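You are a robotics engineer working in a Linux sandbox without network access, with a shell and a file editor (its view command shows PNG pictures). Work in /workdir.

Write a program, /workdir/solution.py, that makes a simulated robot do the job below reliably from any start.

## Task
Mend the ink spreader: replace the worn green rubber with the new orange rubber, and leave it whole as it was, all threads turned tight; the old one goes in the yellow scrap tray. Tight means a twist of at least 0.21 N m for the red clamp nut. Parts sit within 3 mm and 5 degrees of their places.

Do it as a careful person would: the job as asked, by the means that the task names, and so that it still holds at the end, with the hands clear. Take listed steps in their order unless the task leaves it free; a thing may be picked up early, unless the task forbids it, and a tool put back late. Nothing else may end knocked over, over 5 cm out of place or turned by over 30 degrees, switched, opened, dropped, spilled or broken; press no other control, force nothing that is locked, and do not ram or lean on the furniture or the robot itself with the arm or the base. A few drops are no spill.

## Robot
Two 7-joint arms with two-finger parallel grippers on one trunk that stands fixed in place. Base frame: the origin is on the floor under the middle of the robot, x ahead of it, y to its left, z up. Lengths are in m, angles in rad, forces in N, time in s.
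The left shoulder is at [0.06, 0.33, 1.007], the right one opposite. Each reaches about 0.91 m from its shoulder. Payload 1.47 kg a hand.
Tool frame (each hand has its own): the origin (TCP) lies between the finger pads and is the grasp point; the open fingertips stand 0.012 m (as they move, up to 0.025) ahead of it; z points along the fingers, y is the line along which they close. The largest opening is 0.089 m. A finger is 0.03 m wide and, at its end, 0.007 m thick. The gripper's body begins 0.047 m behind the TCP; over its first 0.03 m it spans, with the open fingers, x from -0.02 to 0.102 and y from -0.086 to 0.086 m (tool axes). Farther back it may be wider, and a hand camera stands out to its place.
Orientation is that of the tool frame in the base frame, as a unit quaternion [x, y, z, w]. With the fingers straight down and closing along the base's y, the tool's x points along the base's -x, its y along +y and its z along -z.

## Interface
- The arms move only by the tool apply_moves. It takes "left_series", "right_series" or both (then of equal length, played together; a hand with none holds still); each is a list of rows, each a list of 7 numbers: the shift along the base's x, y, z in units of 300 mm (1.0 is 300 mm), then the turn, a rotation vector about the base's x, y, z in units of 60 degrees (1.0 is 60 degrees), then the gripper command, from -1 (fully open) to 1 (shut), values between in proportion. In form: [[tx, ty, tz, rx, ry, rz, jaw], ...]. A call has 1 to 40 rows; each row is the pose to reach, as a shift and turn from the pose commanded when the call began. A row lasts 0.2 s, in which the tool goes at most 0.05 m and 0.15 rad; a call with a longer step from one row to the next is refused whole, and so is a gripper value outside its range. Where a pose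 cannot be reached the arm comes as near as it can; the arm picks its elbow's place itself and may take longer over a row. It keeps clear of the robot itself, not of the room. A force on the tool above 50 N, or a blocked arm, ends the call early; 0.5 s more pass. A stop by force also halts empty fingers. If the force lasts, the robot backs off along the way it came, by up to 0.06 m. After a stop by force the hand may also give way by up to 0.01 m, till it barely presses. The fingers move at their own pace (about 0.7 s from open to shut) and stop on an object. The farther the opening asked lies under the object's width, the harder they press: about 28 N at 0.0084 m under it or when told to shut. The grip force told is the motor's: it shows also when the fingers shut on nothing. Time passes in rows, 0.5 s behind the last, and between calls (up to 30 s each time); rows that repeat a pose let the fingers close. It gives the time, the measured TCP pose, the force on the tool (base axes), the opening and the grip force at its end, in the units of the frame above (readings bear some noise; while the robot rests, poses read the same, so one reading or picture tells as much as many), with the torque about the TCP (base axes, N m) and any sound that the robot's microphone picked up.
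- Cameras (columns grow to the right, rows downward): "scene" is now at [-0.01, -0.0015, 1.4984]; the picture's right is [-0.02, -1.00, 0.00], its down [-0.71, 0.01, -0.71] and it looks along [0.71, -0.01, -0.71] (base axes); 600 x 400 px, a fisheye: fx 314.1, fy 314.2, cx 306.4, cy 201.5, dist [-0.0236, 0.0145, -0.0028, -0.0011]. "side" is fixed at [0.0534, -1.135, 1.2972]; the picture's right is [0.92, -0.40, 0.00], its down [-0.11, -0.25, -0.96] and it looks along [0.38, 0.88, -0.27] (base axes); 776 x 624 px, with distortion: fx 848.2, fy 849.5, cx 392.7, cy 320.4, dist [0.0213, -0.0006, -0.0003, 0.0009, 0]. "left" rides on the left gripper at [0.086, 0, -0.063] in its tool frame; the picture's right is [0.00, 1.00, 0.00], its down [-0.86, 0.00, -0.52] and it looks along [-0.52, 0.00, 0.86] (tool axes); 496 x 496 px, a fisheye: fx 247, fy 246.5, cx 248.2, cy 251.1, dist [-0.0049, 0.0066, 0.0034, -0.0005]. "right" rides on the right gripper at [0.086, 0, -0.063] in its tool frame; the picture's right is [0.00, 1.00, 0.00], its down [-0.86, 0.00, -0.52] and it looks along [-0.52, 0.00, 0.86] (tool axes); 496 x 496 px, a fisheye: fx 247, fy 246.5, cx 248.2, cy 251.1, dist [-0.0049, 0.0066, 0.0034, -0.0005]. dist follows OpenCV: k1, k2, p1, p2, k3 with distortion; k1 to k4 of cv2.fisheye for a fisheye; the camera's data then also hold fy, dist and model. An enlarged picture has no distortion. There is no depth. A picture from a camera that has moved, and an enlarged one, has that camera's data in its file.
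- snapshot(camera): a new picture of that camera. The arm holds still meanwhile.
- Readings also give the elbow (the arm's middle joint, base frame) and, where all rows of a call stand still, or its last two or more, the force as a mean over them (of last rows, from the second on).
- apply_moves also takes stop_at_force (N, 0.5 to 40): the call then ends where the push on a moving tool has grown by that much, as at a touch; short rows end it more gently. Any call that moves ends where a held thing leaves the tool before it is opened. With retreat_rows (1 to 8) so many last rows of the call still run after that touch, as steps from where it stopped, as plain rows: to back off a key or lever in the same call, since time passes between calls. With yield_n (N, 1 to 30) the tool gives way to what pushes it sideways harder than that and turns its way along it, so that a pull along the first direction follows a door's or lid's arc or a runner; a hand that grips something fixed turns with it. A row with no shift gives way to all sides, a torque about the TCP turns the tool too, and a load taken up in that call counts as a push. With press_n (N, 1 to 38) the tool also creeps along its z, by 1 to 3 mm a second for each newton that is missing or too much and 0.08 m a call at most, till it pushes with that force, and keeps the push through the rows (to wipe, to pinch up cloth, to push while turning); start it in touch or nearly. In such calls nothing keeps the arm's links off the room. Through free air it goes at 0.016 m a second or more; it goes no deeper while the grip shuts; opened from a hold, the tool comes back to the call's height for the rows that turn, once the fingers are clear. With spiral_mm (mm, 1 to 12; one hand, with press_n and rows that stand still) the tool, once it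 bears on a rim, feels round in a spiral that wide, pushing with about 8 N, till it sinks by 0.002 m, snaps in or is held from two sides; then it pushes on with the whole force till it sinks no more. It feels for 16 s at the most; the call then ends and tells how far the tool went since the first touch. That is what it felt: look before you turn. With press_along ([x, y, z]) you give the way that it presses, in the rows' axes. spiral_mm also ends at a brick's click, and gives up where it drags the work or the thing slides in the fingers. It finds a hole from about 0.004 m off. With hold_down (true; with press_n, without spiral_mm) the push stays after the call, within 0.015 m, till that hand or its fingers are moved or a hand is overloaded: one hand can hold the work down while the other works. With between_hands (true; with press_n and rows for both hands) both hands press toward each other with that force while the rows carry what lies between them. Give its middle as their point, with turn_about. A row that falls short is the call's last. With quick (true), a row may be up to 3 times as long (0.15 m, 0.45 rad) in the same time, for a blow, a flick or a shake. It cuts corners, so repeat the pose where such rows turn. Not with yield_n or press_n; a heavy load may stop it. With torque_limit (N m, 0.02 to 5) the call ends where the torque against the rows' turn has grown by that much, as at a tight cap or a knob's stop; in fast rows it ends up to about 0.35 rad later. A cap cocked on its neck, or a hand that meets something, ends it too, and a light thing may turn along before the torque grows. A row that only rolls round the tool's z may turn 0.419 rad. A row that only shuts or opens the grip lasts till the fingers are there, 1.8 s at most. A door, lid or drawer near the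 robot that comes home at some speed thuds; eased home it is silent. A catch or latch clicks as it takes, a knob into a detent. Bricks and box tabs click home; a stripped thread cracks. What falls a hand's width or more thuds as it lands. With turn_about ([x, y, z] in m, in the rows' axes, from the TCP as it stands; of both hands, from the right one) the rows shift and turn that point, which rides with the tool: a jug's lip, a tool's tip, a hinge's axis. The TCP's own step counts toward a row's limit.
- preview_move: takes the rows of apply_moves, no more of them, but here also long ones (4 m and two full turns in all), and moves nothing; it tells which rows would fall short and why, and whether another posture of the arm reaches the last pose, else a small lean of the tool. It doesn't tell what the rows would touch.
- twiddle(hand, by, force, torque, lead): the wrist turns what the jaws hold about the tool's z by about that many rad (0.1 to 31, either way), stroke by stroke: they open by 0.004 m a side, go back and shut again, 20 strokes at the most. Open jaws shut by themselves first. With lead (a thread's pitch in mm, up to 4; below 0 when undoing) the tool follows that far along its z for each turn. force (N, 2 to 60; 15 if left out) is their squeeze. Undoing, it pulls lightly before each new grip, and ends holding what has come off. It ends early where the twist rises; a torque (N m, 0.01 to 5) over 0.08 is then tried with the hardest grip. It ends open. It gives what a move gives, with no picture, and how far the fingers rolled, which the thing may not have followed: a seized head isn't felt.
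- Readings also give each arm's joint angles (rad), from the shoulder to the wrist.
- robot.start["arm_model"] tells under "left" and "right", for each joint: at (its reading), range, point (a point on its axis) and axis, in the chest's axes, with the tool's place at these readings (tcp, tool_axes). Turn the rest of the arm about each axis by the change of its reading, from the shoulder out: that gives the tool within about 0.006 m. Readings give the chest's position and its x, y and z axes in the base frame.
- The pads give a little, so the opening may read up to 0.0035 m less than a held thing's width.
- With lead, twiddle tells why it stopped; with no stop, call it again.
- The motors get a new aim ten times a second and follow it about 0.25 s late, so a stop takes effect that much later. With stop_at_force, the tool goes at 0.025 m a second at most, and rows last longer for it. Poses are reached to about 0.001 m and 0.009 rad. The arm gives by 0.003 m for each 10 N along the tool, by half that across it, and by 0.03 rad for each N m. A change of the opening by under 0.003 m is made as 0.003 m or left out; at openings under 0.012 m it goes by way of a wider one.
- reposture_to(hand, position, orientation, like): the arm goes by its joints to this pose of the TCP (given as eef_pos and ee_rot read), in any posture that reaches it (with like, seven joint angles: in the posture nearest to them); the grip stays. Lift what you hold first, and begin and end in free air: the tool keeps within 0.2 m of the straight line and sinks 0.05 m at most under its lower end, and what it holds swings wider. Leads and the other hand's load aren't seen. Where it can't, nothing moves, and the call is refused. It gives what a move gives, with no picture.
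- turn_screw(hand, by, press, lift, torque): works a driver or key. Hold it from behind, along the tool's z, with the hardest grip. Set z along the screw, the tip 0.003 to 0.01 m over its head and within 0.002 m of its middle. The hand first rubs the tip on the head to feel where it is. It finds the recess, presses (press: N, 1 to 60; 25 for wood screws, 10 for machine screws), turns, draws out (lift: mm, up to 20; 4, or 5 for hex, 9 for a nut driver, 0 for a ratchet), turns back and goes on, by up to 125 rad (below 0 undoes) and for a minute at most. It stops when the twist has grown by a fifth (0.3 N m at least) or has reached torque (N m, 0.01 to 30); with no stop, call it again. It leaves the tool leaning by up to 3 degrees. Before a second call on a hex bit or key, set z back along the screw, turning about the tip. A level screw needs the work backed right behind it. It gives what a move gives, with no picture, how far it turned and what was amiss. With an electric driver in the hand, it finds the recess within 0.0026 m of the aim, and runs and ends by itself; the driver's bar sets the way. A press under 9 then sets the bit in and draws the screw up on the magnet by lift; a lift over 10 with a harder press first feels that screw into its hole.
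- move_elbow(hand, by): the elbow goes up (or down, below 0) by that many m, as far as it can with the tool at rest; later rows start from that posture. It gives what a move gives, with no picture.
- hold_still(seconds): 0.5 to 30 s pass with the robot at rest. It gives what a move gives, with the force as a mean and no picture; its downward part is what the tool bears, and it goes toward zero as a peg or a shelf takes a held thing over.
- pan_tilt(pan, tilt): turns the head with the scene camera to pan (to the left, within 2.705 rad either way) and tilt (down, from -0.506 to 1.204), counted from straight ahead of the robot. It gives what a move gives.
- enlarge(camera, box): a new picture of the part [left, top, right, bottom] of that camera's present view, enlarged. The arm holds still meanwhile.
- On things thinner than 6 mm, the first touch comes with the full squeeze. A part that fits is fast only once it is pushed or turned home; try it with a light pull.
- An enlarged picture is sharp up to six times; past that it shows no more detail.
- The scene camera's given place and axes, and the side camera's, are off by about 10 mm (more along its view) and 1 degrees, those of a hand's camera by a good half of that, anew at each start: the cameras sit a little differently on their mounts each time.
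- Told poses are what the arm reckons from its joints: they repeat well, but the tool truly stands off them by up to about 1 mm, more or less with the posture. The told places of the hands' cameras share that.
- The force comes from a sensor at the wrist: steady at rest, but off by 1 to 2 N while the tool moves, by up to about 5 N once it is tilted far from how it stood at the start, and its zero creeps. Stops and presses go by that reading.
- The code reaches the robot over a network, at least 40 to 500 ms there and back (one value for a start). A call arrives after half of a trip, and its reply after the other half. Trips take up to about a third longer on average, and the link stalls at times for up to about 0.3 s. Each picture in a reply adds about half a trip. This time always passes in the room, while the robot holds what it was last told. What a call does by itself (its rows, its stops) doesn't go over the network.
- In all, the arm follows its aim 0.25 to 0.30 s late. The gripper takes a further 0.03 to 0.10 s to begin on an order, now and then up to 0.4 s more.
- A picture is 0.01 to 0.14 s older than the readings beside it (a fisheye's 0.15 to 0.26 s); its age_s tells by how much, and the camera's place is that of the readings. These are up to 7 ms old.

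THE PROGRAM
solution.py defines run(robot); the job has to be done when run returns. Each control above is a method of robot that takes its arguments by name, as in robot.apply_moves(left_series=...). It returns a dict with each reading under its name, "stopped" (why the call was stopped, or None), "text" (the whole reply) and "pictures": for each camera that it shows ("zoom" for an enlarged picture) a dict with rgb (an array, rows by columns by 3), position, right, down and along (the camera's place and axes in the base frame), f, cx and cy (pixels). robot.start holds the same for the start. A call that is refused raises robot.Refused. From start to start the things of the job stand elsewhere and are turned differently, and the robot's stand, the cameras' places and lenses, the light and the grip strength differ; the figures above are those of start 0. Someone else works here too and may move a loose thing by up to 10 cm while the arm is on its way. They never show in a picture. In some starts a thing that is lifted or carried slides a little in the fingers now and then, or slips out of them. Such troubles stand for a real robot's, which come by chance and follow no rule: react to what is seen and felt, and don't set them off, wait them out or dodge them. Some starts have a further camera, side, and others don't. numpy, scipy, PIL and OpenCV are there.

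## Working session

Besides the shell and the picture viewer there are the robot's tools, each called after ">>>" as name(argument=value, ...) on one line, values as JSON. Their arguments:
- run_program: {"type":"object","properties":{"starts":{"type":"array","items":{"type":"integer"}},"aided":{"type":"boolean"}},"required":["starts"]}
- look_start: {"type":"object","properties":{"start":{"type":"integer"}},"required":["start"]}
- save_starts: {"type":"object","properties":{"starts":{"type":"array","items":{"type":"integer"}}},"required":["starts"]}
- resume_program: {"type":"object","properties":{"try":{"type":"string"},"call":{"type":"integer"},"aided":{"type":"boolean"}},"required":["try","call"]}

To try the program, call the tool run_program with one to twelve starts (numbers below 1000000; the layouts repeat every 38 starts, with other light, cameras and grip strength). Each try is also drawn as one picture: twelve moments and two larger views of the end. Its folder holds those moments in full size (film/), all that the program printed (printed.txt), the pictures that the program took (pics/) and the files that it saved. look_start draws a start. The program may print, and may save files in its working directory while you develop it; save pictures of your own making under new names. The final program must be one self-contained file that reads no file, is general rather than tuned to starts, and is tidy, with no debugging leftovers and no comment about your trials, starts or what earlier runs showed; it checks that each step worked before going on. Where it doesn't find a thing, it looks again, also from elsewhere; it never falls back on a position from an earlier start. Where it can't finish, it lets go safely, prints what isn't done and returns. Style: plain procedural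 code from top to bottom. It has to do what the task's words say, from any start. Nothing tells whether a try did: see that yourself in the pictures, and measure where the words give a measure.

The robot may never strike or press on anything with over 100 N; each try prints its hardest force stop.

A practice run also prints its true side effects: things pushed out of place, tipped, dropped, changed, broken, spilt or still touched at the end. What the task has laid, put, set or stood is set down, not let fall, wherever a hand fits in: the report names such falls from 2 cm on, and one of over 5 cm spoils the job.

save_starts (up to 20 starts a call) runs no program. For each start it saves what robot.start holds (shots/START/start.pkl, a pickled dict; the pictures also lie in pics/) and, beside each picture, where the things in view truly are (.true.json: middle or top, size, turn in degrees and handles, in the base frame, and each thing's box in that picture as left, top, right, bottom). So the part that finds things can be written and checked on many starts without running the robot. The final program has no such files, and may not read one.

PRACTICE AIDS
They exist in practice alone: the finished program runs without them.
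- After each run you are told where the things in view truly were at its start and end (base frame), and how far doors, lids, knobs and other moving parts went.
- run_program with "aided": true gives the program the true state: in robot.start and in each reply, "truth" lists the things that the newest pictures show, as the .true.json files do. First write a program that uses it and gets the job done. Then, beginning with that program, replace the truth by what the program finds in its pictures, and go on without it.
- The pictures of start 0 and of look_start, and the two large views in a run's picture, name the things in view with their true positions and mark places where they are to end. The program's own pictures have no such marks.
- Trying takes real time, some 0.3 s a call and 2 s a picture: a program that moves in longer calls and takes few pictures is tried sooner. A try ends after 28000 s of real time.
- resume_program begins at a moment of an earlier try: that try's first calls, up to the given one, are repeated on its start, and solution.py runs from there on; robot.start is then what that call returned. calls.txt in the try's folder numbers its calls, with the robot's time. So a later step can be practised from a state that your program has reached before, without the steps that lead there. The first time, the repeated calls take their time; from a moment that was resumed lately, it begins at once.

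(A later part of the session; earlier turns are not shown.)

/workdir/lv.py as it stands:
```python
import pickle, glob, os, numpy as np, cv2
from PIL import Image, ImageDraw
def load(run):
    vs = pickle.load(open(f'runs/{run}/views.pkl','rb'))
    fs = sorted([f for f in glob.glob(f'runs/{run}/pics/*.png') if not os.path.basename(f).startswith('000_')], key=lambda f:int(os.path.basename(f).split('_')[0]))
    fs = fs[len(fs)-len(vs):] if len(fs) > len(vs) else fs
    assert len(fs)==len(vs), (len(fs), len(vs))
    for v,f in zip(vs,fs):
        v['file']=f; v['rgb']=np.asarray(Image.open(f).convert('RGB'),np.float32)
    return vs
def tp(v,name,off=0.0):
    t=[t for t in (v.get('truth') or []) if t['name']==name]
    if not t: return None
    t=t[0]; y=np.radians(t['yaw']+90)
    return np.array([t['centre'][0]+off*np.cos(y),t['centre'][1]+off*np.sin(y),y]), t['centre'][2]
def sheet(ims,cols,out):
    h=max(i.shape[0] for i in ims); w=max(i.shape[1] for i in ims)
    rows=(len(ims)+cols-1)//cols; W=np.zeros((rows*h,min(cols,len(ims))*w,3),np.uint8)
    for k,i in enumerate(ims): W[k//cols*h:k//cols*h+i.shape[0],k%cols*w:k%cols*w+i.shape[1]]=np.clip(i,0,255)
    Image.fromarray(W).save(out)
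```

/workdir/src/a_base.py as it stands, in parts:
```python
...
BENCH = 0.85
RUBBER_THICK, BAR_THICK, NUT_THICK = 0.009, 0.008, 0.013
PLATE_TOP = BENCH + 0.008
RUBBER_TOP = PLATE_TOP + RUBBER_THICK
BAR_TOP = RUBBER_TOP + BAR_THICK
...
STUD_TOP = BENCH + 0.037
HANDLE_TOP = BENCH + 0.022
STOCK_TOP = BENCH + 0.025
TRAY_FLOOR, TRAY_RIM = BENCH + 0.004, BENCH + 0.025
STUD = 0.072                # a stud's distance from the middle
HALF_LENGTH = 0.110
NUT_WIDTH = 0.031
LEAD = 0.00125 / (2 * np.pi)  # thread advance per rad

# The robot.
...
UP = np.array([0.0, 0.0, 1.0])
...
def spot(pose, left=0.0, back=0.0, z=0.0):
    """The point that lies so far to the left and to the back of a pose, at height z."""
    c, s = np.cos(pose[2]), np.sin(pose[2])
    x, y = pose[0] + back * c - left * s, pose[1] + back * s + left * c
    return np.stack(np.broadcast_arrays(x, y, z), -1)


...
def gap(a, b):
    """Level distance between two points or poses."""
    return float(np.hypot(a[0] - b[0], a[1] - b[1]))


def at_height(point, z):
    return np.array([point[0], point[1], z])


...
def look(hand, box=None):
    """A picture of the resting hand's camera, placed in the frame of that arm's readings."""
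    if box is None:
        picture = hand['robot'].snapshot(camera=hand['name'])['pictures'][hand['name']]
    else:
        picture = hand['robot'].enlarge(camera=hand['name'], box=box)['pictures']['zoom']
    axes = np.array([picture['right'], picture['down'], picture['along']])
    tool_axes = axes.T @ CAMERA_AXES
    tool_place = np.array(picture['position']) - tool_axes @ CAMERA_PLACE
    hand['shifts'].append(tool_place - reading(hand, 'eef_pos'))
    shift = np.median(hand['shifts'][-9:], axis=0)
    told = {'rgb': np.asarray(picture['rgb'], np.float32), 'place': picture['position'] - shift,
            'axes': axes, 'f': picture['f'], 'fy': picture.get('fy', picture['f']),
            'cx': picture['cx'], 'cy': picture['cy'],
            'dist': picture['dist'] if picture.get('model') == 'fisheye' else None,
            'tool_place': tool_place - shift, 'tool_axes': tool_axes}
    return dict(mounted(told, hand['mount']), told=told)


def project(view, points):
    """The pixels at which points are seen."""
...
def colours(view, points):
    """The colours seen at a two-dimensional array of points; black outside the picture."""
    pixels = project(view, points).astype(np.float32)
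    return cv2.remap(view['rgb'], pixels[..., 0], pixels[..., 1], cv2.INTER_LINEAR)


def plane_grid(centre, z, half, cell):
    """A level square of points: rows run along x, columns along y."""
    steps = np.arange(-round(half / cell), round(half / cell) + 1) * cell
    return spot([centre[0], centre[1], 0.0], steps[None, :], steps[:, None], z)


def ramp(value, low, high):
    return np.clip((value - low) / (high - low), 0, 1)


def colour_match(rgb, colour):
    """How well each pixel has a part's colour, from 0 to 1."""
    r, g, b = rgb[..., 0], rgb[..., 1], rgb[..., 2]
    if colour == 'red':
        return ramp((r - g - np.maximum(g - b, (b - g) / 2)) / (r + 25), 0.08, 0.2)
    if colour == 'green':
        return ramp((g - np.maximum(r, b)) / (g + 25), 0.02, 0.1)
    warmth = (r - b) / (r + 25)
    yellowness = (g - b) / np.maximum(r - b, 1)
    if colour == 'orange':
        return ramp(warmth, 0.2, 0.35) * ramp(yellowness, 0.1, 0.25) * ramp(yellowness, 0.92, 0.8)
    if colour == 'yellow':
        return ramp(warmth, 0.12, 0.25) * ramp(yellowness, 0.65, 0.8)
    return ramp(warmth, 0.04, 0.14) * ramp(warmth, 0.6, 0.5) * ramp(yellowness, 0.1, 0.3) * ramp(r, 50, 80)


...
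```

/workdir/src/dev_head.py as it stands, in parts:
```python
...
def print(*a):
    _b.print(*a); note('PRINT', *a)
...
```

```bash
cd /workdir; cat > t4.py <<'EOF'
import sys; sys.path.insert(0,'src')
from lv import *
exec(open('src/a_base.py').read()+open('src/a_edges.py').read())
for run in ('009_start0','009_start5','009_start9'):
    vs=load(run)
    z=[i for i,v in enumerate(vs) if 'zoom' in v['file']][0]
    a,b=vs[z-1],vs[z]
    print(a['f'],a['fy'],a['cx'],a['cy'],b['f'],b['fy'],b['cx'],b['cy'], a['place']-b['place'], np.abs(a['axes']-b['axes']).max())
    u,v=np.meshgrid(np.arange(496.),np.arange(496.))
    rays=np.stack([(u-b['cx'])/b['f'],(v-b['cy'])/b['fy'],np.ones_like(u)],-1)@b['axes']+a['place']
    A=colours(a,rays).mean(-1); B=cv2.GaussianBlur(b['rgb'].mean(-1),(0,0),3)
    W=np.eye(2,3,dtype=np.float32)
    cc,W=cv2.findTransformECC(A[20:-20,20:-20],B[20:-20,20:-20],W,cv2.MOTION_AFFINE,(3,200,1e-7),None,1)
    for p in ([228,228],[228,20],[228,436],[20,228],[436,228]):
        print(p,np.round(W@[*p,1]-p,2),end=' ')
    print(cc)
EOF
python3 t4.py
```

```text
247.16666932256777 246.66633193527514 248.2 251.1 933.1292273007872 933.1292273007872 240.0 43.4 [-8.31081834e-06  1.05758358e-05  5.99502406e-05] 0.0002995832492133921
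[228, 228] [3.76 1.87] [228, 20] [4.44 2.16] [228, 436] [3.08 1.58] [20, 228] [5.93 1.39] [436, 228] [1.59 2.35] 0.9878395819732032
247.03216776507116 246.53210264813782 248.2 251.1 932.6214430806837 932.6214430806837 240.0 43.4 [-1.58990949e-05 -3.77076224e-05  4.48161737e-07] 0.00010032781154162285
[228, 228] [2.47 2.17] [228, 20] [2.66 2.61] [228, 436] [2.28 1.73] [20, 228] [3.91 2.23] [436, 228] [1.02 2.11] 0.9910995475794173
246.7185869564354 246.21915661846688 248.2 251.1 931.4375803112389 931.4375803112389 240.0 43.4 [ 2.67502804e-07 -1.64987926e-05  9.93624746e-05] 9.999929563042631e-05
[228, 228] [2.09 2.08] [228, 20] [3.02 2.41] [228, 436] [1.16 1.75] [20, 228] [3.03 2.2 ] [436, 228] [1.15 1.96] 0.9904079015650377
```

```bash
cd /workdir; cat > t5.py <<'EOF'
import sys, json, glob
import numpy as np
exec(open('src/a_base.py').read())
def P(t,off=0):
    p=np.array([t['centre'][0],t['centre'][1],np.radians(t['yaw']+90)]); return np.array([*spot(p,0,off)[:2],p[2]])
for s in range(38):
    T={}
    for f in glob.glob(f'shots/{s}/pics/*.true.json'):
        d=json.load(open(f)); d=d if isinstance(d,list) else d.get('things',d)
        for t in d: T[t['name']]=t
    sp=P(T['clamp bar']); tray=P(T['yellow scrap tray']); st=P(T['new orange rubber']); bd=T.get('rubber stock board')
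    sh=lambda e:[.06,.33*e]
    studs=[gap(spot(sp,e*STUD),sh(e)) for e in (1,-1)]
    parks=[gap(spot(sp,e*.095,.064),sh(e)) for e in (1,-1)]
    bar=min(gap(spot(sp,e*.068,.06),sh(e)) for e in (1,-1))
    # least slide
    best=None
    for dy in np.arange(-.06,.061,.005):
      for dx in np.arange(-.14,.001,.005):
        for da in np.radians(np.arange(-40,41,5)):
            q=sp+[dx,dy,da]
            c=np.hypot(dx,dy)+abs(da)*.1
            if best and c>=best[0]: continue
            if max(gap(spot(q,e*l,b),sh(e)) for e in (1,-1) for l,b in ((.072,0),(.095,.064)))<.685: best=(c,dx,dy,np.degrees(da))
    print(s,np.round(sp[:2],2),int(np.degrees(sp[2])),'tray',np.round(tray[:2],2),int(np.degrees(tray[2])),'stock',np.round(st[:2],2),'studs',np.round(studs,3),'parks',np.round(parks,3),'bar %.3f'%bar, 'slide',np.round(best[1:],3) if best[0]>1e-6 else '')
print(bd)
EOF
python3 t5.py
```

```text
0 [ 0.59 -0.02] 17 tray [ 0.55 -0.3 ] 0 stock [0.54 0.29] studs [0.582 0.6  ] parks [0.612 0.661] bar 0.627 slide 
1 [0.63 0.05] -31 tray [ 0.6  -0.25] 0 stock [0.61 0.34] studs [0.642 0.616] parks [0.71  0.629] bar 0.650 slide [-0.025  0.005  0.   ]
2 [0.58 0.08] -7 tray [ 0.6 -0.2] 0 stock [0.59 0.38] studs [0.555 0.609] parks [0.614 0.645] bar 0.615 slide 
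3 [0.66 0.06] -31 tray [ 0.6  -0.25] 0 stock [0.6  0.33] studs [0.669 0.649] parks [0.737 0.663] bar 0.683 slide [-0.05   0.015  0.   ]
4 [ 0.55 -0.1 ] -10 tray [ 0.55 -0.39] -4 stock [0.56 0.19] studs [0.62  0.505] parks [0.67  0.552] bar 0.560 slide 
5 [ 0.52 -0.06] -13 tray [ 0.56 -0.35] 5 stock [0.55 0.23] studs [0.571 0.487] parks [0.624 0.527] bar 0.538 slide 
6 [ 0.53 -0.01] 3 tray [ 0.57 -0.3 ] -17 stock [0.54 0.27] studs [0.539 0.539] parks [0.583 0.589] bar 0.592 slide 
7 [ 0.6  -0.12] 28 tray [ 0.54 -0.4 ] -2 stock [0.56 0.19] studs [0.634 0.593] parks [0.644 0.661] bar 0.651 slide Traceback (most recent call last):
  File "/workdir/t5.py", line 11, in <module>
    sp=P(T['clamp bar']); tray=P(T['yellow scrap tray']); st=P(T['new orange rubber']); bd=T.get('rubber stock board')
                                 ~^^^^^^^^^^^^^^^^^^^^^
KeyError: 'yellow scrap tray'
```

```bash
cd /workdir; python3 - <<'EOF'
s=open('t5.py').read()
s=s.replace("tray=P(T['yellow scrap tray']); st=P(T['new orange rubber'])","tray=P(T['yellow scrap tray']) if 'yellow scrap tray' in T else np.zeros(3); st=P(T['new orange rubber']) if 'new orange rubber' in T else np.zeros(3)")
s=s.replace("sp=P(T['clamp bar']);","sp=P(T['clamp bar']) if 'clamp bar' in T else np.array([.5,0,0]);")
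open('t5.py','w').write(s)
EOF
python3 t5.py | tail -31
```

```text
8 [ 0.66 -0.09] -5 tray [0. 0.] 0 stock [0.67 0.18] studs [0.7   0.621] parks [0.75  0.674] bar 0.678 slide [-3.5e-02  1.0e-02  1.5e+01]
9 [ 0.59 -0.03] 9 tray [ 0.6 -0.3] 0 stock [0.59 0.28] studs [0.593 0.586] parks [0.632 0.644] bar 0.644 slide 
10 [0.63 0.03] 8 tray [ 0.66 -0.25] -6 stock [0.67 0.33] studs [0.602 0.646] parks [0.648 0.7  ] bar 0.656 slide [-0.005 -0.005 -5.   ]
11 [ 0.63 -0.08] 4 tray [ 0.59 -0.34] 1 stock [0.61 0.24] studs [0.658 0.605] parks [0.7   0.663] bar 0.665 slide [-0.005  0.005  5.   ]
12 [ 0.58 -0.01] -18 tray [ 0.6 -0.3] 0 stock [0.58 0.29] studs [0.607 0.562] parks [0.668 0.594] bar 0.609 slide 
13 [0.48 0.06] 0 tray [ 0.54 -0.24] -7 stock [0.54 0.32] studs [0.464 0.521] parks [0.514 0.562] bar 0.520 slide 
14 [ 0.51 -0.1 ] 1 tray [ 0.57 -0.39] -4 stock [0.55 0.17] studs [0.57  0.476] parks [0.608 0.531] bar 0.534 slide 
15 [0.51 0.  ] -14 tray [ 0.52 -0.29] 6 stock [0.5  0.27] studs [0.534 0.509] parks [0.592 0.541] bar 0.555 slide 
16 [ 0.64 -0.06] -50 tray [ 0.65 -0.35] 0 stock [0.66 0.24] studs [0.725 0.576] parks [0.793 0.577] bar 0.600 slide [-0.1    0.045  0.   ]
17 [0.6  0.03] -7 tray [ 0.65 -0.25] 0 stock [0.63 0.32] studs [0.598 0.607] parks [0.654 0.648] bar 0.657 slide 
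18 [0.49 0.  ] 8 tray [ 0.48 -0.28] 1 stock [0.51 0.29] studs [0.492 0.511] parks [0.53  0.564] bar 0.542 slide 
19 [0.58 0.04] 18 tray [ 0.61 -0.24] -1 stock [0.62 0.34] studs [0.546 0.617] parks [0.581 0.677] bar 0.594 slide 
20 [0.62 0.09] 10 tray [ 0.6  -0.19] 6 stock [0.59 0.37] studs [0.57  0.668] parks [0.619 0.72 ] bar 0.626 slide [-5.0e-03 -5.0e-03 -1.5e+01]
21 [ 0.67 -0.07] 32 tray [ 0.66 -0.34] 0 stock [0.66 0.23] studs [0.668 0.68 ] parks [0.681 0.748] bar 0.701 slide [-0.06 -0.02  0.  ]
22 [ 0.48 -0.08] -2 tray [ 0.55 -0.35] 0 stock [0.55 0.24] studs [0.546 0.458] parks [0.586 0.509] bar 0.515 slide 
23 [0.67 0.06] -23 tray [ 0.66 -0.24] 4 stock [0.66 0.32] studs [0.67  0.664] parks [0.736 0.688] bar 0.705 slide [-0.05   0.015  0.   ]
24 [0.69 0.1 ] -7 tray [ 0.63 -0.19] 2 stock [0.64 0.37] studs [0.659 0.715] parks [0.721 0.755] bar 0.719 slide [-0.055 -0.025 -5.   ]
25 [0.5  0.08] -3 tray [ 0.57 -0.2 ] 4 stock [0.53 0.38] studs [0.481 0.55 ] parks [0.535 0.587] bar 0.539 slide 
26 [ 0.59 -0.05] -17 tray [ 0.6  -0.34] 6 stock [0.59 0.23] studs [0.632 0.549] parks [0.69  0.586] bar 0.599 slide [-0.005  0.005  0.   ]
27 [0.63 0.  ] 2 tray [ 0.67 -0.28] 0 stock [0.66 0.27] studs [0.626 0.633] parks [0.675 0.685] bar 0.682 slide 
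28 [ 0.6  -0.01] 16 tray [ 0.6 -0.3] 3 stock [0.62 0.27] studs [0.59  0.617] parks [0.624 0.678] bar 0.638 slide 
29 [0.42 0.06] 4 tray [ 0.49 -0.24] -8 stock [0.52 0.33] studs [0.411 0.485] parks [0.455 0.525] bar 0.464 slide 
30 [ 0.5  -0.02] 8 tray [ 0.57 -0.3 ] 0 stock [0.54 0.28] studs [0.508 0.505] parks [0.544 0.559] bar 0.557 slide 
31 [ 0.56 -0.02] 23 tray [ 0.54 -0.3 ] -4 stock [0.53 0.28] studs [0.546 0.582] parks [0.569 0.645] bar 0.587 slide 
32 [ 0.59 -0.08] -2 tray [0. 0.] 0 stock [0.67 0.22] studs [0.632 0.559] parks [0.678 0.612] bar 0.617 slide 
33 [0.49 0.1 ] -5 tray [ 0.56 -0.2 ] 2 stock [0.55 0.38] studs [0.465 0.555] parks [0.523 0.587] bar 0.524 slide 
34 [ 0.52 -0.02] 40 tray [ 0.5  -0.29] -4 stock [0.5  0.28] studs [0.512 0.569] parks [0.511 0.637] bar 0.535 slide 
35 [ 0.6  -0.04] -20 tray [ 0.57 -0.35] 13 stock [0.57 0.23] studs [0.645 0.565] parks [0.706 0.6  ] bar 0.613 slide [-0.02  0.01  0.  ]
36 [ 0.56 -0.03] 19 tray [ 0.55 -0.3 ] 0 stock [0.55 0.28] studs [0.555 0.569] parks [0.582 0.631] bar 0.598 slide 
37 [0.54 0.01] -29 tray [ 0.57 -0.29] 1 stock [0.54 0.29] studs [0.575 0.524] parks [0.641 0.539] bar 0.559 slide 
{'name': 'rubber stock board', 'centre': [0.535, 0.29, 0.858], 'size': [0.26, 0.1, 0.016], 'yaw': -97.0, 'tilt': 0, 'foot_top_z': [0.85, 0.866], 'box': [256, 232, 388, 292]}
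```

```bash
cd /workdir; python3 - <<'EOF'
s=open('src/a_base.py').read()
s=s.replace('''NUT_WIDTH = 0.031
LEAD = 0.00125 / (2 * np.pi)  # thread advance per rad
''','''HOLE_RADIUS, STUD_RADIUS, CHAMFER = 0.0045, 0.004, 0.0009
NUT_WIDTH = 0.031
LEAD = 0.00125 / (2 * np.pi)  # thread advance per rad

# The flat parts: how far their edges lie to the back of the line through their holes.
PLATE = {'name': 'the holder', 'colour': 'steel', 'front': -0.015, 'back': 0.015, 'thick': 0.008}
BAR = {'name': 'the clamp bar', 'colour': 'steel', 'front': -0.013, 'back': 0.013, 'thick': BAR_THICK}
OLD = {'name': 'the worn rubber', 'colour': 'green', 'front': -0.033, 'back': 0.015, 'thick': RUBBER_THICK}
NEW = dict(OLD, name='the new rubber', colour='orange')
''')
s=s.replace('''    told = {'rgb': np.asarray(picture['rgb'], np.float32), 'place': picture['position'] - shift,
            'axes': axes, 'f': picture['f'], 'fy': picture.get('fy', picture['f']),
            'cx': picture['cx'], 'cy': picture['cy'],
            'dist': picture['dist'] if picture.get('model') == 'fisheye' else None,
''','''    fisheye = picture.get('model') == 'fisheye'
    corner = 0.5 if fisheye else 0.0    # the fisheye's centre is counted from the first pixel's corner
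    told = {'rgb': np.asarray(picture['rgb'], np.float32), 'place': picture['position'] - shift,
            'axes': axes, 'f': picture['f'], 'fy': picture.get('fy', picture['f']),
            'cx': picture['cx'] - corner, 'cy': picture['cy'] - corner,
            'dist': picture['dist'] if fisheye else None,
''')
s=s.replace('''    warmth = (r - b) / (r + 25)
''','''    if colour == 'steel':
        return ramp(np.ptp(rgb, axis=-1) / (g + 25), 0.4, 0.25) * ramp(g, 25, 50)
    warmth = (r - b) / (r + 25)
''')
open('src/a_base.py','w').write(s)
EOF
cat > src/a_edges.py <<'EOF'


# ---------------------------------------------------------------- outlines

def edge_map(view, grid, blur, faint):
    """The colour edges on a level grid, as complex numbers: strength (0 to 1) and twice the normal's angle."""
    shade = cv2.GaussianBlur(np.log(colours(view, grid) + 25), (0, 0), blur)
    slope = np.gradient(shade, axis=0) + 1j * np.gradient(shade, axis=1)
    return (slope ** 2).sum(-1) / ((abs(slope) ** 2).sum(-1) + faint ** 2)


def mean_over(image, offsets, cell, weights=1.0):
    """For each cell of a grid, the weighted mean of the image at the given offsets (m) from it."""
    steps = np.round(offsets[:, :2] / cell).astype(int)
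    half = abs(steps).max()
    kernel = np.zeros((2 * half + 1, 2 * half + 1), np.float32)
    np.add.at(kernel, (steps[:, 0] + half, steps[:, 1] + half), weights / len(steps))
    return cv2.filter2D(image.astype(np.float32), -1, kernel, borderType=cv2.BORDER_CONSTANT)


def outline_score(edges, offsets, normals, cell):
    """For each cell of an edge map, how well an outline placed there runs along edges."""
    return (mean_over(edges.real, offsets, cell, np.cos(2 * normals))
            + mean_over(edges.imag, offsets, cell, np.sin(2 * normals)))


def strip_outline(strip):
    """Points round a strip's upper face and its holes: left, back, and the normal's angle from the back."""
    lengthwise = np.arange(-0.106, 0.107, 0.002)
    across = np.linspace(strip['front'] + 0.003, strip['back'] - 0.003, 36)
    circle = np.linspace(0, 2 * np.pi, 24, endpoint=False)
    parts = [(lengthwise, strip['front'], np.pi), (lengthwise, strip['back'], 0.0),
             (HALF_LENGTH, across, np.pi / 2), (-HALF_LENGTH, across, -np.pi / 2)]
    parts += [(end * STUD + HOLE_RADIUS * np.sin(circle), HOLE_RADIUS * np.cos(circle), circle) for end in (-1, 1)]
    return np.concatenate([np.stack(np.broadcast_arrays(*part)) for part in parts], axis=1)


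def on_strip(lie, left=0.0, back=0.0):
    """A point of a strip's upper face."""
    return spot(lie, left, back, lie[3] + lie[4] * np.asarray(left))


def in_picture(view, points):
    pixels = project(view, points)
    size = np.array(view['rgb'].shape[1::-1])
    return ((pixels > 3) & (pixels < size - 4)).all(-1) & (colours(view, points[None])[0].max(-1) > 8)


def fit_strip(view, strip, lie, loose):
    """Pull a strip's outline onto the edges seen; if loose, its height and slope may change too.

    Returns the better lie and the share of the outline in view that was found.
    """
    left, back, normal = strip_outline(strip)
    on_hole = abs(abs(left) - STUD) + abs(back) < 0.007
    left, back, normal = left[~on_hole], back[~on_hole], normal[~on_hole]
    start = np.array(lie, float)
    leeway = np.array([0.01, 0.1]) if loose else np.array([1e-5, 1e-4])
    for reach in (0.005, 0.0035, 0.0025, 0.0015, 0.0015):
        points = on_strip(lie, left, back)
        normals = spot([0, 0, lie[2]], np.sin(normal), np.cos(normal))
        offsets = np.linspace(-reach, reach, 41)
        shade = np.sqrt(colours(view, points[:, None] + normals[:, None] * offsets[:, None]))
        slope = np.linalg.norm(np.gradient(shade, offsets, axis=1), axis=-1)
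        slope = cv2.GaussianBlur(slope, (0, 0), 0.006 / reach, sigmaY=0.01)
        peak = slope.argmax(1)
        seen = in_picture(view, points)
        found = seen & (peak > 0) & (peak < 40) & (slope.max(1) > 200)
        if found.sum() < 30:
            return lie, 0.0
        edge = project(view, points + normals * offsets[peak][:, None])
        tangent = project(view, points + np.cross(normals, UP) * 0.001) - project(view, points)
        across = tangent[:, ::-1] * [1, -1] / np.linalg.norm(tangent, axis=1)[:, None]

        def misfit(guess):
            pixels = project(view, on_strip(guess, left, back))
            return np.r_[((pixels - edge) * across).sum(1)[found], (guess - start)[3:] / leeway]

        fit = least_squares(misfit, lie, x_scale=0.001, loss='soft_l1', f_scale=0.3)
        lie = fit.x
    return lie, float((abs(fit.fun[:-2]) < 1.0).sum() / seen.sum())


def find_strip(view, strip, z, centre, half, yaws):
    """Search a square for a strip whose upper face is at about that height: (rough lie, score)."""
    cell = 0.0015
    grid = plane_grid(centre, z, half + 0.125, cell)
    edges = edge_map(view, grid, 1.0, 0.04)
    face = colour_match(colours(view, grid), strip['colour']) - 0.5 * abs(edges)
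    left, back, normal = strip_outline(strip)
    inner = np.mgrid[-0.1:0.1:41j, strip['front'] + 0.005:strip['back'] - 0.005:5j].reshape(2, -1)
    beyond = abs(grid - at_height(centre, z)).max(-1) > half
    best, best_score = None, -1.0
    for yaw in yaws:
        score = (outline_score(edges, spot([0, 0, yaw], left, back), normal + yaw, cell)
                 + mean_over(face, spot([0, 0, yaw], *inner), cell)) / 2 - beyond
        peak = np.unravel_index(score.argmax(), score.shape)
        if score[peak] > best_score:
            best, best_score = np.array([*grid[peak][:2], yaw, z, 0.0]), float(score[peak])
    return best, best_score


def stud_tip(view, guess, reach):
    """The middle of a stud's tip, from its flat end, its chamfer and its flanks: (point, score)."""
    cell = 0.0001
    guess = at_height(guess, STUD_TOP)
    away = np.arctan2(*(guess - view['place'])[1::-1])
    circle = np.linspace(-np.pi, np.pi, 72, endpoint=False)
    depths = np.linspace(CHAMFER, 0.009, 12)
    parts = [(circle, STUD_RADIUS - CHAMFER, 0.0), (circle[abs(abs(circle) - np.pi / 2) < 0.5], STUD_RADIUS, CHAMFER),
             (np.pi / 2, STUD_RADIUS, depths), (-np.pi / 2, STUD_RADIUS, depths)]
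    angle, radius, depth = np.concatenate([np.stack(np.broadcast_arrays(*part)) for part in parts], axis=1)
    rays = spot([*guess[:2], away], radius * np.sin(angle), radius * np.cos(angle), STUD_TOP - depth) - view['place']
    offsets = view['place'] + rays * (STUD_TOP - view['place'][2]) / rays[:, 2:] - guess
    grid = plane_grid(guess, STUD_TOP, reach + 0.016, cell)
    score = outline_score(edge_map(view, grid, 1.5, 0.03), offsets, angle + away, cell)
    score[np.linalg.norm(grid - guess, axis=-1) > reach] = -1
    peak = np.unravel_index(score.argmax(), score.shape)
    return grid[peak], float(score[peak])
EOF
cat > t6.py <<'EOF'
import sys, time
from lv import *
exec(open('src/a_base.py').read()+open('src/a_edges.py').read())
for run in ('009_start0','009_start5','009_start9'):
    vs=load(run)
    z=[i for i,v in enumerate(vs) if 'zoom' in v['file']][0]
    print(run)
    for i,strip,zt in ((z-20,BAR,BAR_TOP),(z-19,BAR,BAR_TOP),(z-18,BAR,BAR_TOP),(z-11,BAR,HANDLE_TOP+.008),(z-11,OLD,RUBBER_TOP),(z-10,OLD,RUBBER_TOP),(z-9,OLD,RUBBER_TOP),(z-3,OLD,TRAY_FLOOR+.009),(z-2,PLATE,PLATE_TOP),(z-2,BAR,HANDLE_TOP+.008),(z-2,BAR,BENCH+.008),(z+1,NEW,STOCK_TOP),(z+1,BAR,BENCH+.008),(z+5,PLATE,PLATE_TOP),(0,NEW,STOCK_TOP),(1,BAR,BAR_TOP),(1,OLD,RUBBER_TOP)):
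        v=vs[i]; t0=time.time()
        p,sc=find_strip(v,strip,zt,v['place'],0.15,np.radians(np.arange(-180,180,2.0)) if strip in (OLD,NEW) else np.radians(np.arange(-90,90,2.0))); t1=time.time()
        lie,q=fit_strip(v,strip,p,True); lie2,q2=fit_strip(v,strip,[*lie[:3],zt,0],False)
        print(f"{strip['name'][4:]:12s} {i:2d} sc {sc:.2f}", np.round(p[:2]*1000), '%.0f'%np.degrees(p[2]), np.round(lie[:2]*1000,1),'yaw %.2f dz %.1f pit %.1f q %.2f'%(np.degrees(lie[2]),(lie[3]-zt)*1000,np.degrees(lie[4]),q), np.round(lie2[:2]*1000,1),'%.2f q %.2f  %.1fs %.1fs'%(np.degrees(lie2[2]),q2,t1-t0,time.time()-t1))
EOF
python3 t6.py
```

```text
009_start0
clamp bar    24 sc 0.51 [484.  82.] 0 [486.5  93.1] yaw -0.15 dz 14.3 pit 2.6 q 0.54 [486.8  90.8] -0.25 q 0.46  1.6s 0.1s
clamp bar    25 sc 0.73 [589. -21.] 20 [591.5 -26.6] yaw 19.18 dz 4.9 pit 0.7 q 0.95 [589.6 -21.9] 19.22 q 0.79  1.6s 0.1s
clamp bar    26 sc 0.73 [589. -21.] 20 [591.5 -26.6] yaw 19.18 dz 4.9 pit 0.8 q 0.93 [589.7 -21.7] 19.24 q 0.80  1.6s 0.1s
clamp bar    33 sc 0.75 [647.  -2.] 20 [647.   -4.3] yaw 19.14 dz 2.1 pit 0.4 q 0.99 [646.2  -2. ] 19.12 q 0.95  1.6s 0.1s
worn rubber  33 sc 0.69 [588. -19.] 20 [590.7 -22.7] yaw 18.93 dz 1.6 pit 0.6 q 0.74 [589.3 -20.8] 19.19 q 0.73  3.1s 0.0s
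worn rubber  34 sc 0.66 [595. -33.] 20 [594.1 -33.7] yaw 19.59 dz 1.5 pit 0.1 q 0.77 [594.3 -34.4] 19.58 q 0.71  3.1s 0.1s
worn rubber  35 sc 0.59 [588. -20.] 20 [589.4 -19.9] yaw 19.61 dz 0.7 pit 0.2 q 0.94 [589.5 -20.2] 19.59 q 0.93  3.1s 0.0s
worn rubber  41 sc 0.75 [ 559. -294.] 0 [ 557.7 -286.1] yaw 0.67 dz 10.1 pit 1.3 q 0.91 [ 559.5 -281. ] 0.44 q 0.77  3.1s 0.1s
holder       42 sc 0.83 [657.  -5.] 20 [655.3  -8. ] yaw 19.61 dz 4.2 pit 1.4 q 0.94 [657.   -8.2] 19.10 q 0.86  1.5s 0.1s
clamp bar    42 sc 0.83 [646.  -2.] 20 [ 6.447e+02 -1.000e-01] yaw 18.51 dz 1.6 pit -1.6 q 0.90 [645.9  -1.7] 19.11 q 0.90  1.6s 0.1s
clamp bar    42 sc 0.84 [657.  -5.] 20 [647.    2.1] yaw 16.62 dz 13.3 pit -8.6 q 0.64 [ 6.492e+02 -6.000e-01] 15.72 q 0.19  1.6s 0.1s
new rubber   45 sc 0.91 [551. 290.] 6 [550.3 291. ] yaw 5.79 dz 1.7 pit -0.4 q 0.96 [550.4 290.1] 5.81 q 0.89  3.3s 0.1s
clamp bar    45 sc 0.66 [577. 317.] 6 [582.8 310. ] yaw 7.57 dz -14.7 pit 9.7 q 0.69 [579.8 313. ] 5.75 q 0.57  1.7s 0.1s
holder       49 sc 0.75 [657.  30.] 18 [653.9  14.9] yaw 20.11 dz 7.6 pit 1.2 q 0.97 [649.7  16.5] 18.26 q 0.34  1.7s 0.1s
new rubber    0 sc 0.84 [548. 288.] 6 [544.9 286.3] yaw 4.89 dz 9.3 pit -3.0 q 0.87 [547.8 286.7] 5.56 q 0.57  3.4s 0.1s
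clamp bar     1 sc 0.70 [ 453. -276.] 0 [ 453.2 -255.5] yaw -0.06 dz 47.8 pit 10.5 q 0.58 [ 450.  -255.5] 0.59 q 0.41  1.5s 0.1s
worn rubber   1 sc 0.29 [588. -17.] 18 [578.6 -18.9] yaw 13.73 dz 18.7 pit -7.3 q 0.64 [579.  -18.3] 12.10 q 0.31  3.1s 0.1s
009_start5
clamp bar    27 sc 0.70 [389. -69.] 0 [402.8 -62.5] yaw -0.37 dz 13.7 pit 0.2 q 0.45 [401.2 -63.9] 0.62 q 0.42  1.4s 0.1s
clamp bar    28 sc 0.77 [524. -32.] -14 [523.8 -28.7] yaw -13.14 dz 2.0 pit -0.2 q 0.76 [524.1 -27.2] -13.17 q 0.70  1.4s 0.1s
clamp bar    29 sc 0.77 [524. -28.] -14 [523.9 -27.8] yaw -13.16 dz 1.8 pit -0.1 q 0.75 [524.1 -26.6] -13.17 q 0.69  1.5s 0.1s
clamp bar    36 sc 0.73 [578. -70.] -14 [576.8 -70.9] yaw -13.23 dz 0.2 pit -0.1 q 1.00 [576.9 -70.9] -13.22 q 1.00  1.5s 0.1s
worn rubber  36 sc 0.64 [518. -56.] -12 [517.6 -57.5] yaw -13.15 dz 0.8 pit 0.1 q 0.90 [517.5 -56.7] -13.12 q 0.86  3.3s 0.1s
worn rubber  37 sc 0.66 [498. -66.] 166 [498.1 -67.1] yaw 166.72 dz 0.3 pit 0.3 q 0.85 [497.9 -68. ] 166.72 q 0.81  3.4s 0.1s
worn rubber  38 sc 0.57 [520. -56.] -14 [519.  -56.9] yaw -13.29 dz -0.2 pit -0.2 q 0.94 [519.  -57.1] -13.29 q 0.95  3.4s 0.1s
worn rubber  44 sc 0.74 [ 563. -344.] 4 [ 561.1 -337.2] yaw 4.53 dz 9.3 pit 1.0 q 0.91 [ 563.2 -342.6] 4.31 q 0.87  3.4s 0.1s
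holder       45 sc 0.83 [517. -57.] -14 [516.8 -57. ] yaw -13.37 dz -1.1 pit 0.6 q 0.98 [517.  -56.4] -13.38 q 0.94  1.6s 0.1s
clamp bar    45 sc 0.83 [577. -71.] -14 [576.2 -69.9] yaw -13.56 dz 0.1 pit -0.5 q 0.96 [576.1 -70.5] -13.36 q 0.95  1.6s 0.1s
clamp bar    45 sc 0.83 [517. -57.] -14 [520.5 -45.7] yaw -14.25 dz 6.7 pit -10.4 q 0.71 [518.2 -44.3] -13.52 q 0.52  1.5s 0.1s
new rubber   48 sc 0.91 [561. 229.] 0 [560.7 229.1] yaw -0.02 dz 1.5 pit 0.8 q 0.99 [560.8 229.1] -0.06 q 1.00  3.2s 0.0s
clamp bar    48 sc 0.64 [591. 206.] 0 [598.4 224.8] yaw -0.08 dz -27.1 pit 0.2 q 0.81 [595.4 227.9] 1.63 q 0.30  1.5s 0.1s
holder       52 sc 0.73 [607. -49.] -14 [591.3 -56.9] yaw -15.51 dz 12.2 pit -2.2 q 0.91 [591.7 -53.2] -15.95 q 0.29  1.5s 0.1s
new rubber    0 sc 0.58 [558. 228.] 0 [553.4 228. ] yaw -0.48 dz 12.2 pit -1.0 q 0.94 [556.2 225.6] -0.01 q 0.50  3.1s 0.1s
clamp bar     1 sc 0.63 [525. -13.] -14 [522.9 -14.9] yaw -13.80 dz 11.4 pit 3.5 q 0.57 [523.5 -13.5] -14.04 q 0.48  1.4s 0.1s
worn rubber   1 sc 0.38 [495. -57.] 166 [494.1 -56.2] yaw 166.13 dz 10.2 pit -0.0 q 0.87 [493.3 -56.4] 166.12 q 0.57  2.9s 0.0s
009_start9
clamp bar    24 sc 0.68 [432. -47.] 0 [444.6 -39.2] yaw -3.10 dz 16.3 pit 5.6 q 0.62 [445.2 -42.5] -1.51 q 0.42  1.4s 0.1s
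clamp bar    25 sc 0.76 [589. -29.] 10 [589.9 -32.3] yaw 10.38 dz 1.0 pit 0.8 q 0.85 [589.5 -30.3] 10.42 q 0.87  1.5s 0.0s
clamp bar    26 sc 0.76 [589. -29.] 10 [589.8 -32.1] yaw 10.38 dz 0.8 pit 0.7 q 0.85 [589.5 -30.3] 10.42 q 0.86  1.6s 0.1s
clamp bar    33 sc 0.78 [650. -20.] 10 [649.1 -20.5] yaw 10.29 dz -0.2 pit 0.6 q 1.00 [649.  -19.8] 10.30 q 1.00  1.6s 0.1s
worn rubber  33 sc 0.73 [572. -34.] -170 [571.6 -33.8] yaw -169.70 dz -0.3 pit -0.4 q 0.88 [571.6 -33.4] -169.54 q 0.87  3.2s 0.0s
worn rubber  34 sc 0.70 [593. -44.] 10 [592.3 -40. ] yaw 9.99 dz 1.6 pit -0.2 q 0.83 [592.2 -39.9] 9.99 q 0.84  3.1s 0.0s
worn rubber  35 sc 0.58 [590. -30.] 10 [590.8 -30.4] yaw 9.99 dz 0.9 pit -0.0 q 0.90 [590.9 -31.6] 9.97 q 0.87  3.1s 0.0s
worn rubber  41 sc 0.73 [ 570. -317.] 176 [ 568.6 -325.9] yaw 175.72 dz 2.4 pit -5.2 q 0.70 [ 569.  -325.6] 175.32 q 0.67  2.8s 0.0s
holder       42 sc 0.85 [589. -30.] 10 [589.5 -31.8] yaw 10.45 dz -1.8 pit 1.6 q 0.94 [589.3 -30.3] 10.48 q 0.93  1.4s 0.1s
clamp bar    42 sc 0.81 [649. -20.] 10 [648.7 -19.1] yaw 10.15 dz 0.0 pit -0.3 q 0.93 [648.7 -19.4] 10.24 q 0.92  1.5s 0.0s
clamp bar    42 sc 0.85 [589. -30.] 10 [586.6 -20.9] yaw 11.45 dz 7.8 pit -10.6 q 0.72 [585.3 -18. ] 10.51 q 0.65  1.5s 0.1s
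new rubber   45 sc 0.91 [600. 281.] 4 [599.3 281.5] yaw 3.68 dz -0.1 pit 0.0 q 1.00 [599.3 281.5] 3.68 q 1.00  3.2s 0.0s
clamp bar    45 sc 0.65 [627. 302.] 4 [631.9 296.7] yaw 5.58 dz -14.1 pit 10.8 q 0.70 [629.6 294.6] 3.57 q 0.55  1.6s 0.1s
holder       49 sc 0.84 [663.   6.] 10 [661.6   2.3] yaw 10.43 dz 2.8 pit 0.3 q 0.98 [663.2   6. ] 10.20 q 0.90  1.6s 0.1s
new rubber    0 sc 0.78 [593. 281.] 4 [595.6 283.6] yaw 3.23 dz -6.6 pit -1.1 q 0.89 [592.6 283.7] 3.77 q 0.88  3.2s 0.1s
clamp bar     1 sc 0.69 [ 497. -252.] 0 [ 494.3 -258. ] yaw 3.77 dz 31.4 pit 20.1 q 0.38 [ 496.4 -260.2] 2.99 q 0.18  1.4s 0.0s
worn rubber   1 sc 0.29 [569. -57.] 10 [572.2 -57.9] yaw 11.88 dz -5.6 pit 6.5 q 0.49 [570.  -58.5] 9.66 q 0.37  2.9s 0.1s
```

```bash
cd /workdir; python3 - <<'EOF'
s=open('src/a_edges.py').read()
a=s.index('def strip_outline'); b=s.index('def stud_tip')
s=s[:a]+'''def strip_outline(strip):
    """Points round a strip's upper face and its holes: left, back, the normal's angle from the back, side."""
    lengthwise = np.linspace(-0.106, 0.106, 72)
    across = np.linspace(strip['front'] + 0.003, strip['back'] - 0.003, 36)
    circle = np.linspace(0, 2 * np.pi, 24, endpoint=False)
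    sides = [(lengthwise, strip['front'], np.pi), (lengthwise, strip['back'], 0.0),
             (HALF_LENGTH, across, np.pi / 2), (-HALF_LENGTH, across, -np.pi / 2)]
    sides += [(end * STUD + HOLE_RADIUS * np.sin(circle), HOLE_RADIUS * np.cos(circle), circle) for end in (1, -1)]
    return np.concatenate([np.stack(np.broadcast_arrays(*side, k)) for k, side in enumerate(sides)], axis=1)


def on_strip(lie, left=0.0, back=0.0):
    """A point of a strip's upper face."""
    return spot(lie, left, back, lie[3] + lie[4] * np.asarray(left))


def in_picture(view, points):
    pixels = project(view, points)
    size = np.array(view['rgb'].shape[1::-1])
    return ((pixels > 3) & (pixels < size - 4)).all(-1) & (colours(view, points[None])[0].max(-1) > 8)


def fit_strip(view, strip, lie, leeway):
    """Pull a strip's outline onto the edges seen; leeway (m) is how far its height may be off.

    Returns the better lie, and for each edge and hole the share found (nan if out of view).
    """
    left, back, normal, side = strip_outline(strip)
    start = np.r_[lie, 0.0]
    guess = start.copy()
    for reach in (0.005, 0.0035, 0.0025, 0.0015, 0.0015):
        points = on_strip(guess, left, back)
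        normals = spot([0, 0, guess[2]], np.sin(normal), np.cos(normal))
        offsets = np.linspace(-reach, reach, 41)
        shade = np.sqrt(colours(view, points[:, None] + normals[:, None] * offsets[:, None]))
        slope = np.linalg.norm(np.gradient(shade, offsets, axis=1), axis=-1)
        slope = cv2.GaussianBlur(slope, (0, 0), 0.006 / reach, sigmaY=0.01)
        peak = slope.argmax(1)
        seen = in_picture(view, points)
        found = seen & (peak > 0) & (peak < 40) & (slope.max(1) > 120)
        edge = project(view, points + normals * offsets[peak][:, None])
        tangent = project(view, points + np.cross(normals, UP) * 0.001) - project(view, points)
        outward = tangent[:, ::-1] * [-1, 1] / np.linalg.norm(tangent, axis=1)[:, None] * np.where(side < 4, 1, -1)[:, None]

        def misfit(guess):
            """The last unknown is how many pixels a bright part spreads in the picture."""
            pixels = project(view, on_strip(guess, left, back))
            errors = (((pixels - edge) * outward).sum(1) + guess[5]) * found
            return np.r_[errors, (guess - start)[3:] / [leeway, leeway * 10, 0.3]]

        fit = least_squares(misfit, guess, x_scale=[0.001] * 5 + [1], loss='soft_l1', f_scale=0.3)
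        guess = fit.x
    good = found & (abs(fit.fun[:-3]) < 1.0)
    return guess[:5], np.array([good[side == k].mean() if seen[side == k].mean() > 0.4 else np.nan for k in range(6)]), guess[5]


def find_strip(view, strip, z, centre, half, yaws, handle=False):
    """Search a square for a strip with its upper face at about that height: (rough lie, score).

    With handle, only a strip counts that lies on the holder.
    """
    cell = 0.0015
    grid = plane_grid(centre, z, half + 0.125, cell)
    edges = edge_map(view, grid, 1.0, 0.04)
    face = colour_match(colours(view, grid), strip['colour']) - 0.5 * abs(edges)
    wood = colour_match(colours(view, at_height(grid, HANDLE_TOP)), 'wood')
    left, back, normal, _ = strip_outline(strip)
    inner = np.mgrid[-0.106:0.106:54j, strip['front'] + 0.004:strip['back'] - 0.004:5j].reshape(2, -1)
    grip_left, grip_back = np.mgrid[-0.07:0.07:47j, 0.022:0.042:7j].reshape(2, -1)
    beyond = abs(grid - at_height(centre, z)).max(-1) > half
    best, best_score = None, -1.0
    for yaw in yaws:
        turned = [0, 0, yaw]
        scores = [outline_score(edges, spot(turned, left, back), normal + yaw, cell),
                  mean_over(face, spot(turned, *inner), cell)]
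        if handle:
            scores.append(mean_over(wood, spot(turned, grip_left, grip_back), cell,
                                    np.where(abs(grip_left) < 0.046, 1.5, -1.5)))
        score = np.mean(scores, axis=0) - beyond
        peak = np.unravel_index(score.argmax(), score.shape)
        if score[peak] > best_score:
            best, best_score = np.array([*grid[peak][:2], yaw, z, 0.0]), float(score[peak])
    return best, best_score


'''+s[b:]
open('src/a_edges.py','w').write(s)
s=open('src/a_base.py').read()
s=s.replace('''    return np.array([point[0], point[1], z])
''','''    return np.asarray(point, float)[..., :3] * [1, 1, 0] + UP * z
''')
open('src/a_base.py','w').write(s)
s=open('lv.py').read()
s=s.replace("v['file']=f;","v['file']=f; \n        if run.startswith('009') and v.get('dist') is not None: pass\n        ")
s=s.replace("\n         v['rgb']","\n        v['rgb']")
open('lv.py','w').write(s)
EOF
cat > t6.py <<'EOF'
import sys, time
from lv import *
exec(open('src/a_base.py').read()+open('src/a_edges.py').read())
np.set_printoptions(suppress=True,linewidth=200)
for run in ('009_start0','009_start5','009_start9'):
    vs=load(run)
    z=[i for i,v in enumerate(vs) if 'zoom' in v['file']][0]
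    print(run)
    for i,strip,zt,h in ((z-19,BAR,BAR_TOP,1),(z-11,OLD,RUBBER_TOP,1),(z-10,OLD,RUBBER_TOP,1),(z-2,PLATE,PLATE_TOP,1),(z+5,PLATE,PLATE_TOP,1),(z+1,PLATE,PLATE_TOP,1),(1,BAR,BAR_TOP,1),(z-11,BAR,HANDLE_TOP+.008,0),(z-3,OLD,TRAY_FLOOR+.009,0),(z-2,BAR,HANDLE_TOP+.008,0),(z+1,NEW,STOCK_TOP,0),(z+1,BAR,BENCH+.008,0),(0,NEW,STOCK_TOP,0)):
        v=vs[i]; t0=time.time()
        p,sc=find_strip(v,strip,zt,v['place'],0.15,np.radians(np.arange(-180,180,2.0)) if strip is NEW else np.radians(np.arange(-70,70,2.0)),h); t1=time.time()
        print(f"{strip['name'][4:]:12s} {i:2d} sc {sc:.2f}", np.round(p[:2]*1000), '%.0f'%np.degrees(p[2]),end=' ')
        if h: print(); continue
        lie,q,sw=fit_strip(v,strip,p,.01); lie2,q2,sw2=fit_strip(v,strip,[*lie[:3],zt,0],1e-5)
        print(np.round(lie[:2]*1000,1),'yaw %.2f dz %.1f pit %.1f sw %.2f'%(np.degrees(lie[2]),(lie[3]-zt)*1000,np.degrees(lie[4]),sw),np.round(q,1), np.round(lie2[:2]*1000,1),'%.2f'%(np.degrees(lie2[2])),np.round(q2,1))
EOF
python3 t6.py
```

```text
009_start0
clamp bar    25 sc 0.78 [590. -21.] 18 
worn rubber  33 sc 0.75 [590. -20.] 18 
worn rubber  34 sc 0.73 [589. -21.] 20 
holder       42 sc 0.86 [589. -22.] 18 
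holder       49 sc 0.67 [589. -21.] 18 
holder       45 sc 0.41 [397. 314.] 0 
clamp bar     1 sc 0.70 [587. -17.] 16 
clamp bar    33 sc 0.72 [647.  -2.] 20 [646.1  -1.8] yaw 19.15 dz -0.1 pit -0.3 sw -0.39 [0.9 0.9 1.  nan 0.9 1. ] [646.2  -2. ] 19.15 [0.9 0.9 1.  nan 1.  1. ]
worn rubber  41 sc 0.72 [ 559. -292.] 0 [ 558.7 -295.9] yaw 1.24 dz 4.1 pit 4.9 sw -0.16 [0.4 0.9 nan 0.9 0.4 0.2] [ 559.6 -292.4] 0.46 [0.8 1.  nan 1.  1.  1. ]
clamp bar    42 sc 0.80 [646.  -2.] 20 [646.2  -1.6] yaw 19.08 dz -0.5 pit 0.1 sw -0.48 [1.  0.9 0.5 1.  0.8 1. ] [645.9  -1.6] 19.08 [1.  0.9 0.7 1.  0.7 1. ]
new rubber   45 sc 0.89 [551. 290.] 6 [550.4 290.1] yaw 5.84 dz 0.0 pit 0.3 sw -0.58 [1.  1.  0.8 1.  0.9 1. ] [550.4 290.3] 5.82 [1.  1.  0.4 1.  0.8 0.9]
clamp bar    45 sc 0.61 [581. 272.] 6 [582.2 265.1] yaw 7.95 dz -0.4 pit 8.4 sw 0.05 [0.  0.4 0.4 0.9 0.6 0.5] [581.4 269.3] 5.87 [0.  0.5 0.4 0.3 0.6 0.4]
new rubber    0 sc 0.82 [548. 288.] 6 [547.8 287.6] yaw 5.76 dz 0.2 pit -0.4 sw -0.57 [0.7 0.5 0.4 0.5 0.4 0.3] [547.8 287.5] 5.94 [0.6 0.6 0.4 0.5 0.4 0.4]
009_start5
clamp bar    28 sc 0.77 [516. -56.] -14 
worn rubber  36 sc 0.71 [516. -58.] -12 
worn rubber  37 sc 0.71 [519. -57.] -14 
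holder       45 sc 0.84 [516. -57.] -14 
holder       52 sc 0.48 [518. -56.] -14 
holder       48 sc 0.35 [397. 271.] 0 
clamp bar     1 sc 0.68 [513. -63.] -14 
clamp bar    36 sc 0.70 [578. -71.] -14 [577.  -70.5] yaw -13.22 dz 0.1 pit -0.3 sw -0.02 [0.9 0.9 1.  nan 1.  1. ] [576.9 -70.8] -13.20 [0.9 0.9 1.  nan 1.  1. ]
worn rubber  44 sc 0.71 [ 563. -344.] 4 [ 562.6 -345.9] yaw 5.08 dz 3.0 pit 4.2 sw -0.46 [0.4 0.9 nan 1.  0.3 0.5] [ 563.3 -343. ] 4.34 [0.7 0.9 nan 1.  1.  1. ]
clamp bar    45 sc 0.80 [577. -71.] -14 [576.3 -70.7] yaw -13.34 dz -0.6 pit 0.1 sw -0.16 [1.  1.  0.9 1.  1.  1. ] [576.1 -70.5] -13.36 [1.  1.  0.8 1.  0.8 1. ]
new rubber   48 sc 0.91 [561. 229.] 0 [560.8 228.9] yaw -0.05 dz -0.1 pit 0.2 sw -0.18 [1. 1. 1. 1. 1. 1.] [560.8 229.1] -0.06 [1. 1. 1. 1. 1. 1.]
clamp bar    48 sc 0.59 [592. 208.] 2 [589.7 210.2] yaw -0.77 dz 11.4 pit -3.3 sw 0.55 [0.9 0.4 0.6 nan 0.3 0.5] [590.9 212.6] -0.58 [0.  0.  0.3 0.2 0.5 0.4]
new rubber    0 sc 0.58 [558. 228.] 0 [554.8 227.2] yaw 0.28 dz 7.8 pit 1.3 sw -0.40 [0.8 0.8 0.7 0.8 0.5 0.6] [557.4 226.6] -0.15 [0.4 0.5 0.  0.5 0.3 0.4]
009_start9
clamp bar    25 sc 0.79 [589. -30.] 10 
worn rubber  33 sc 0.77 [590. -31.] 10 
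worn rubber  34 sc 0.74 [590. -30.] 10 
holder       42 sc 0.86 [589. -30.] 10 
holder       49 sc 0.71 [590. -31.] 10 
holder       45 sc 0.51 [438. 308.] 0 
clamp bar     1 sc 0.66 [592. -36.] 8 
clamp bar    33 sc 0.75 [650. -20.] 10 [648.9 -19.4] yaw 10.30 dz -0.2 pit -0.1 sw 0.03 [0.9 0.9 1.  nan 1.  1. ] [648.9 -19.6] 10.30 [0.9 0.9 1.  nan 1.  1. ]
worn rubber  41 sc 0.69 [ 588. -310.] -4 [ 588.5 -308.8] yaw -4.63 dz -0.8 pit -0.2 sw 0.21 [0.8 0.9 nan 1.  1.  0.9] [ 588.5 -309. ] -4.64 [0.8 0.9 nan 1.  1.  0.9]
clamp bar    42 sc 0.76 [649. -20.] 10 [648.8 -19.4] yaw 10.24 dz -0.3 pit -0.0 sw -0.07 [1.  1.  0.6 1.  1.  0.9] [648.7 -19.4] 10.24 [1.  1.  0.7 1.  1.  1. ]
new rubber   45 sc 0.88 [600. 281.] 4 [599.4 281.2] yaw 3.69 dz -0.6 pit 0.3 sw -0.15 [1. 1. 1. 1. 1. 1.] [599.3 281.4] 3.67 [1.  1.  1.  1.  0.9 1. ]
clamp bar    45 sc 0.60 [627. 301.] 4 [628.5 297.9] yaw 4.73 dz 0.6 pit 4.4 sw 0.45 [0.4 0.  0.4 0.8 0.3 0.3] [627.4 294.3] 3.61 [0.  0.2 0.1 0.8 0.5 0.5]
new rubber    0 sc 0.74 [592. 281.] 4 [597.7 284.4] yaw 3.92 dz -11.2 pit 0.4 sw -0.22 [0.8 0.8 0.8 0.8 0.7 0.5] [592.6 283.7] 3.75 [0.9 0.8 0.9 0.8 0.4 0.5]
```

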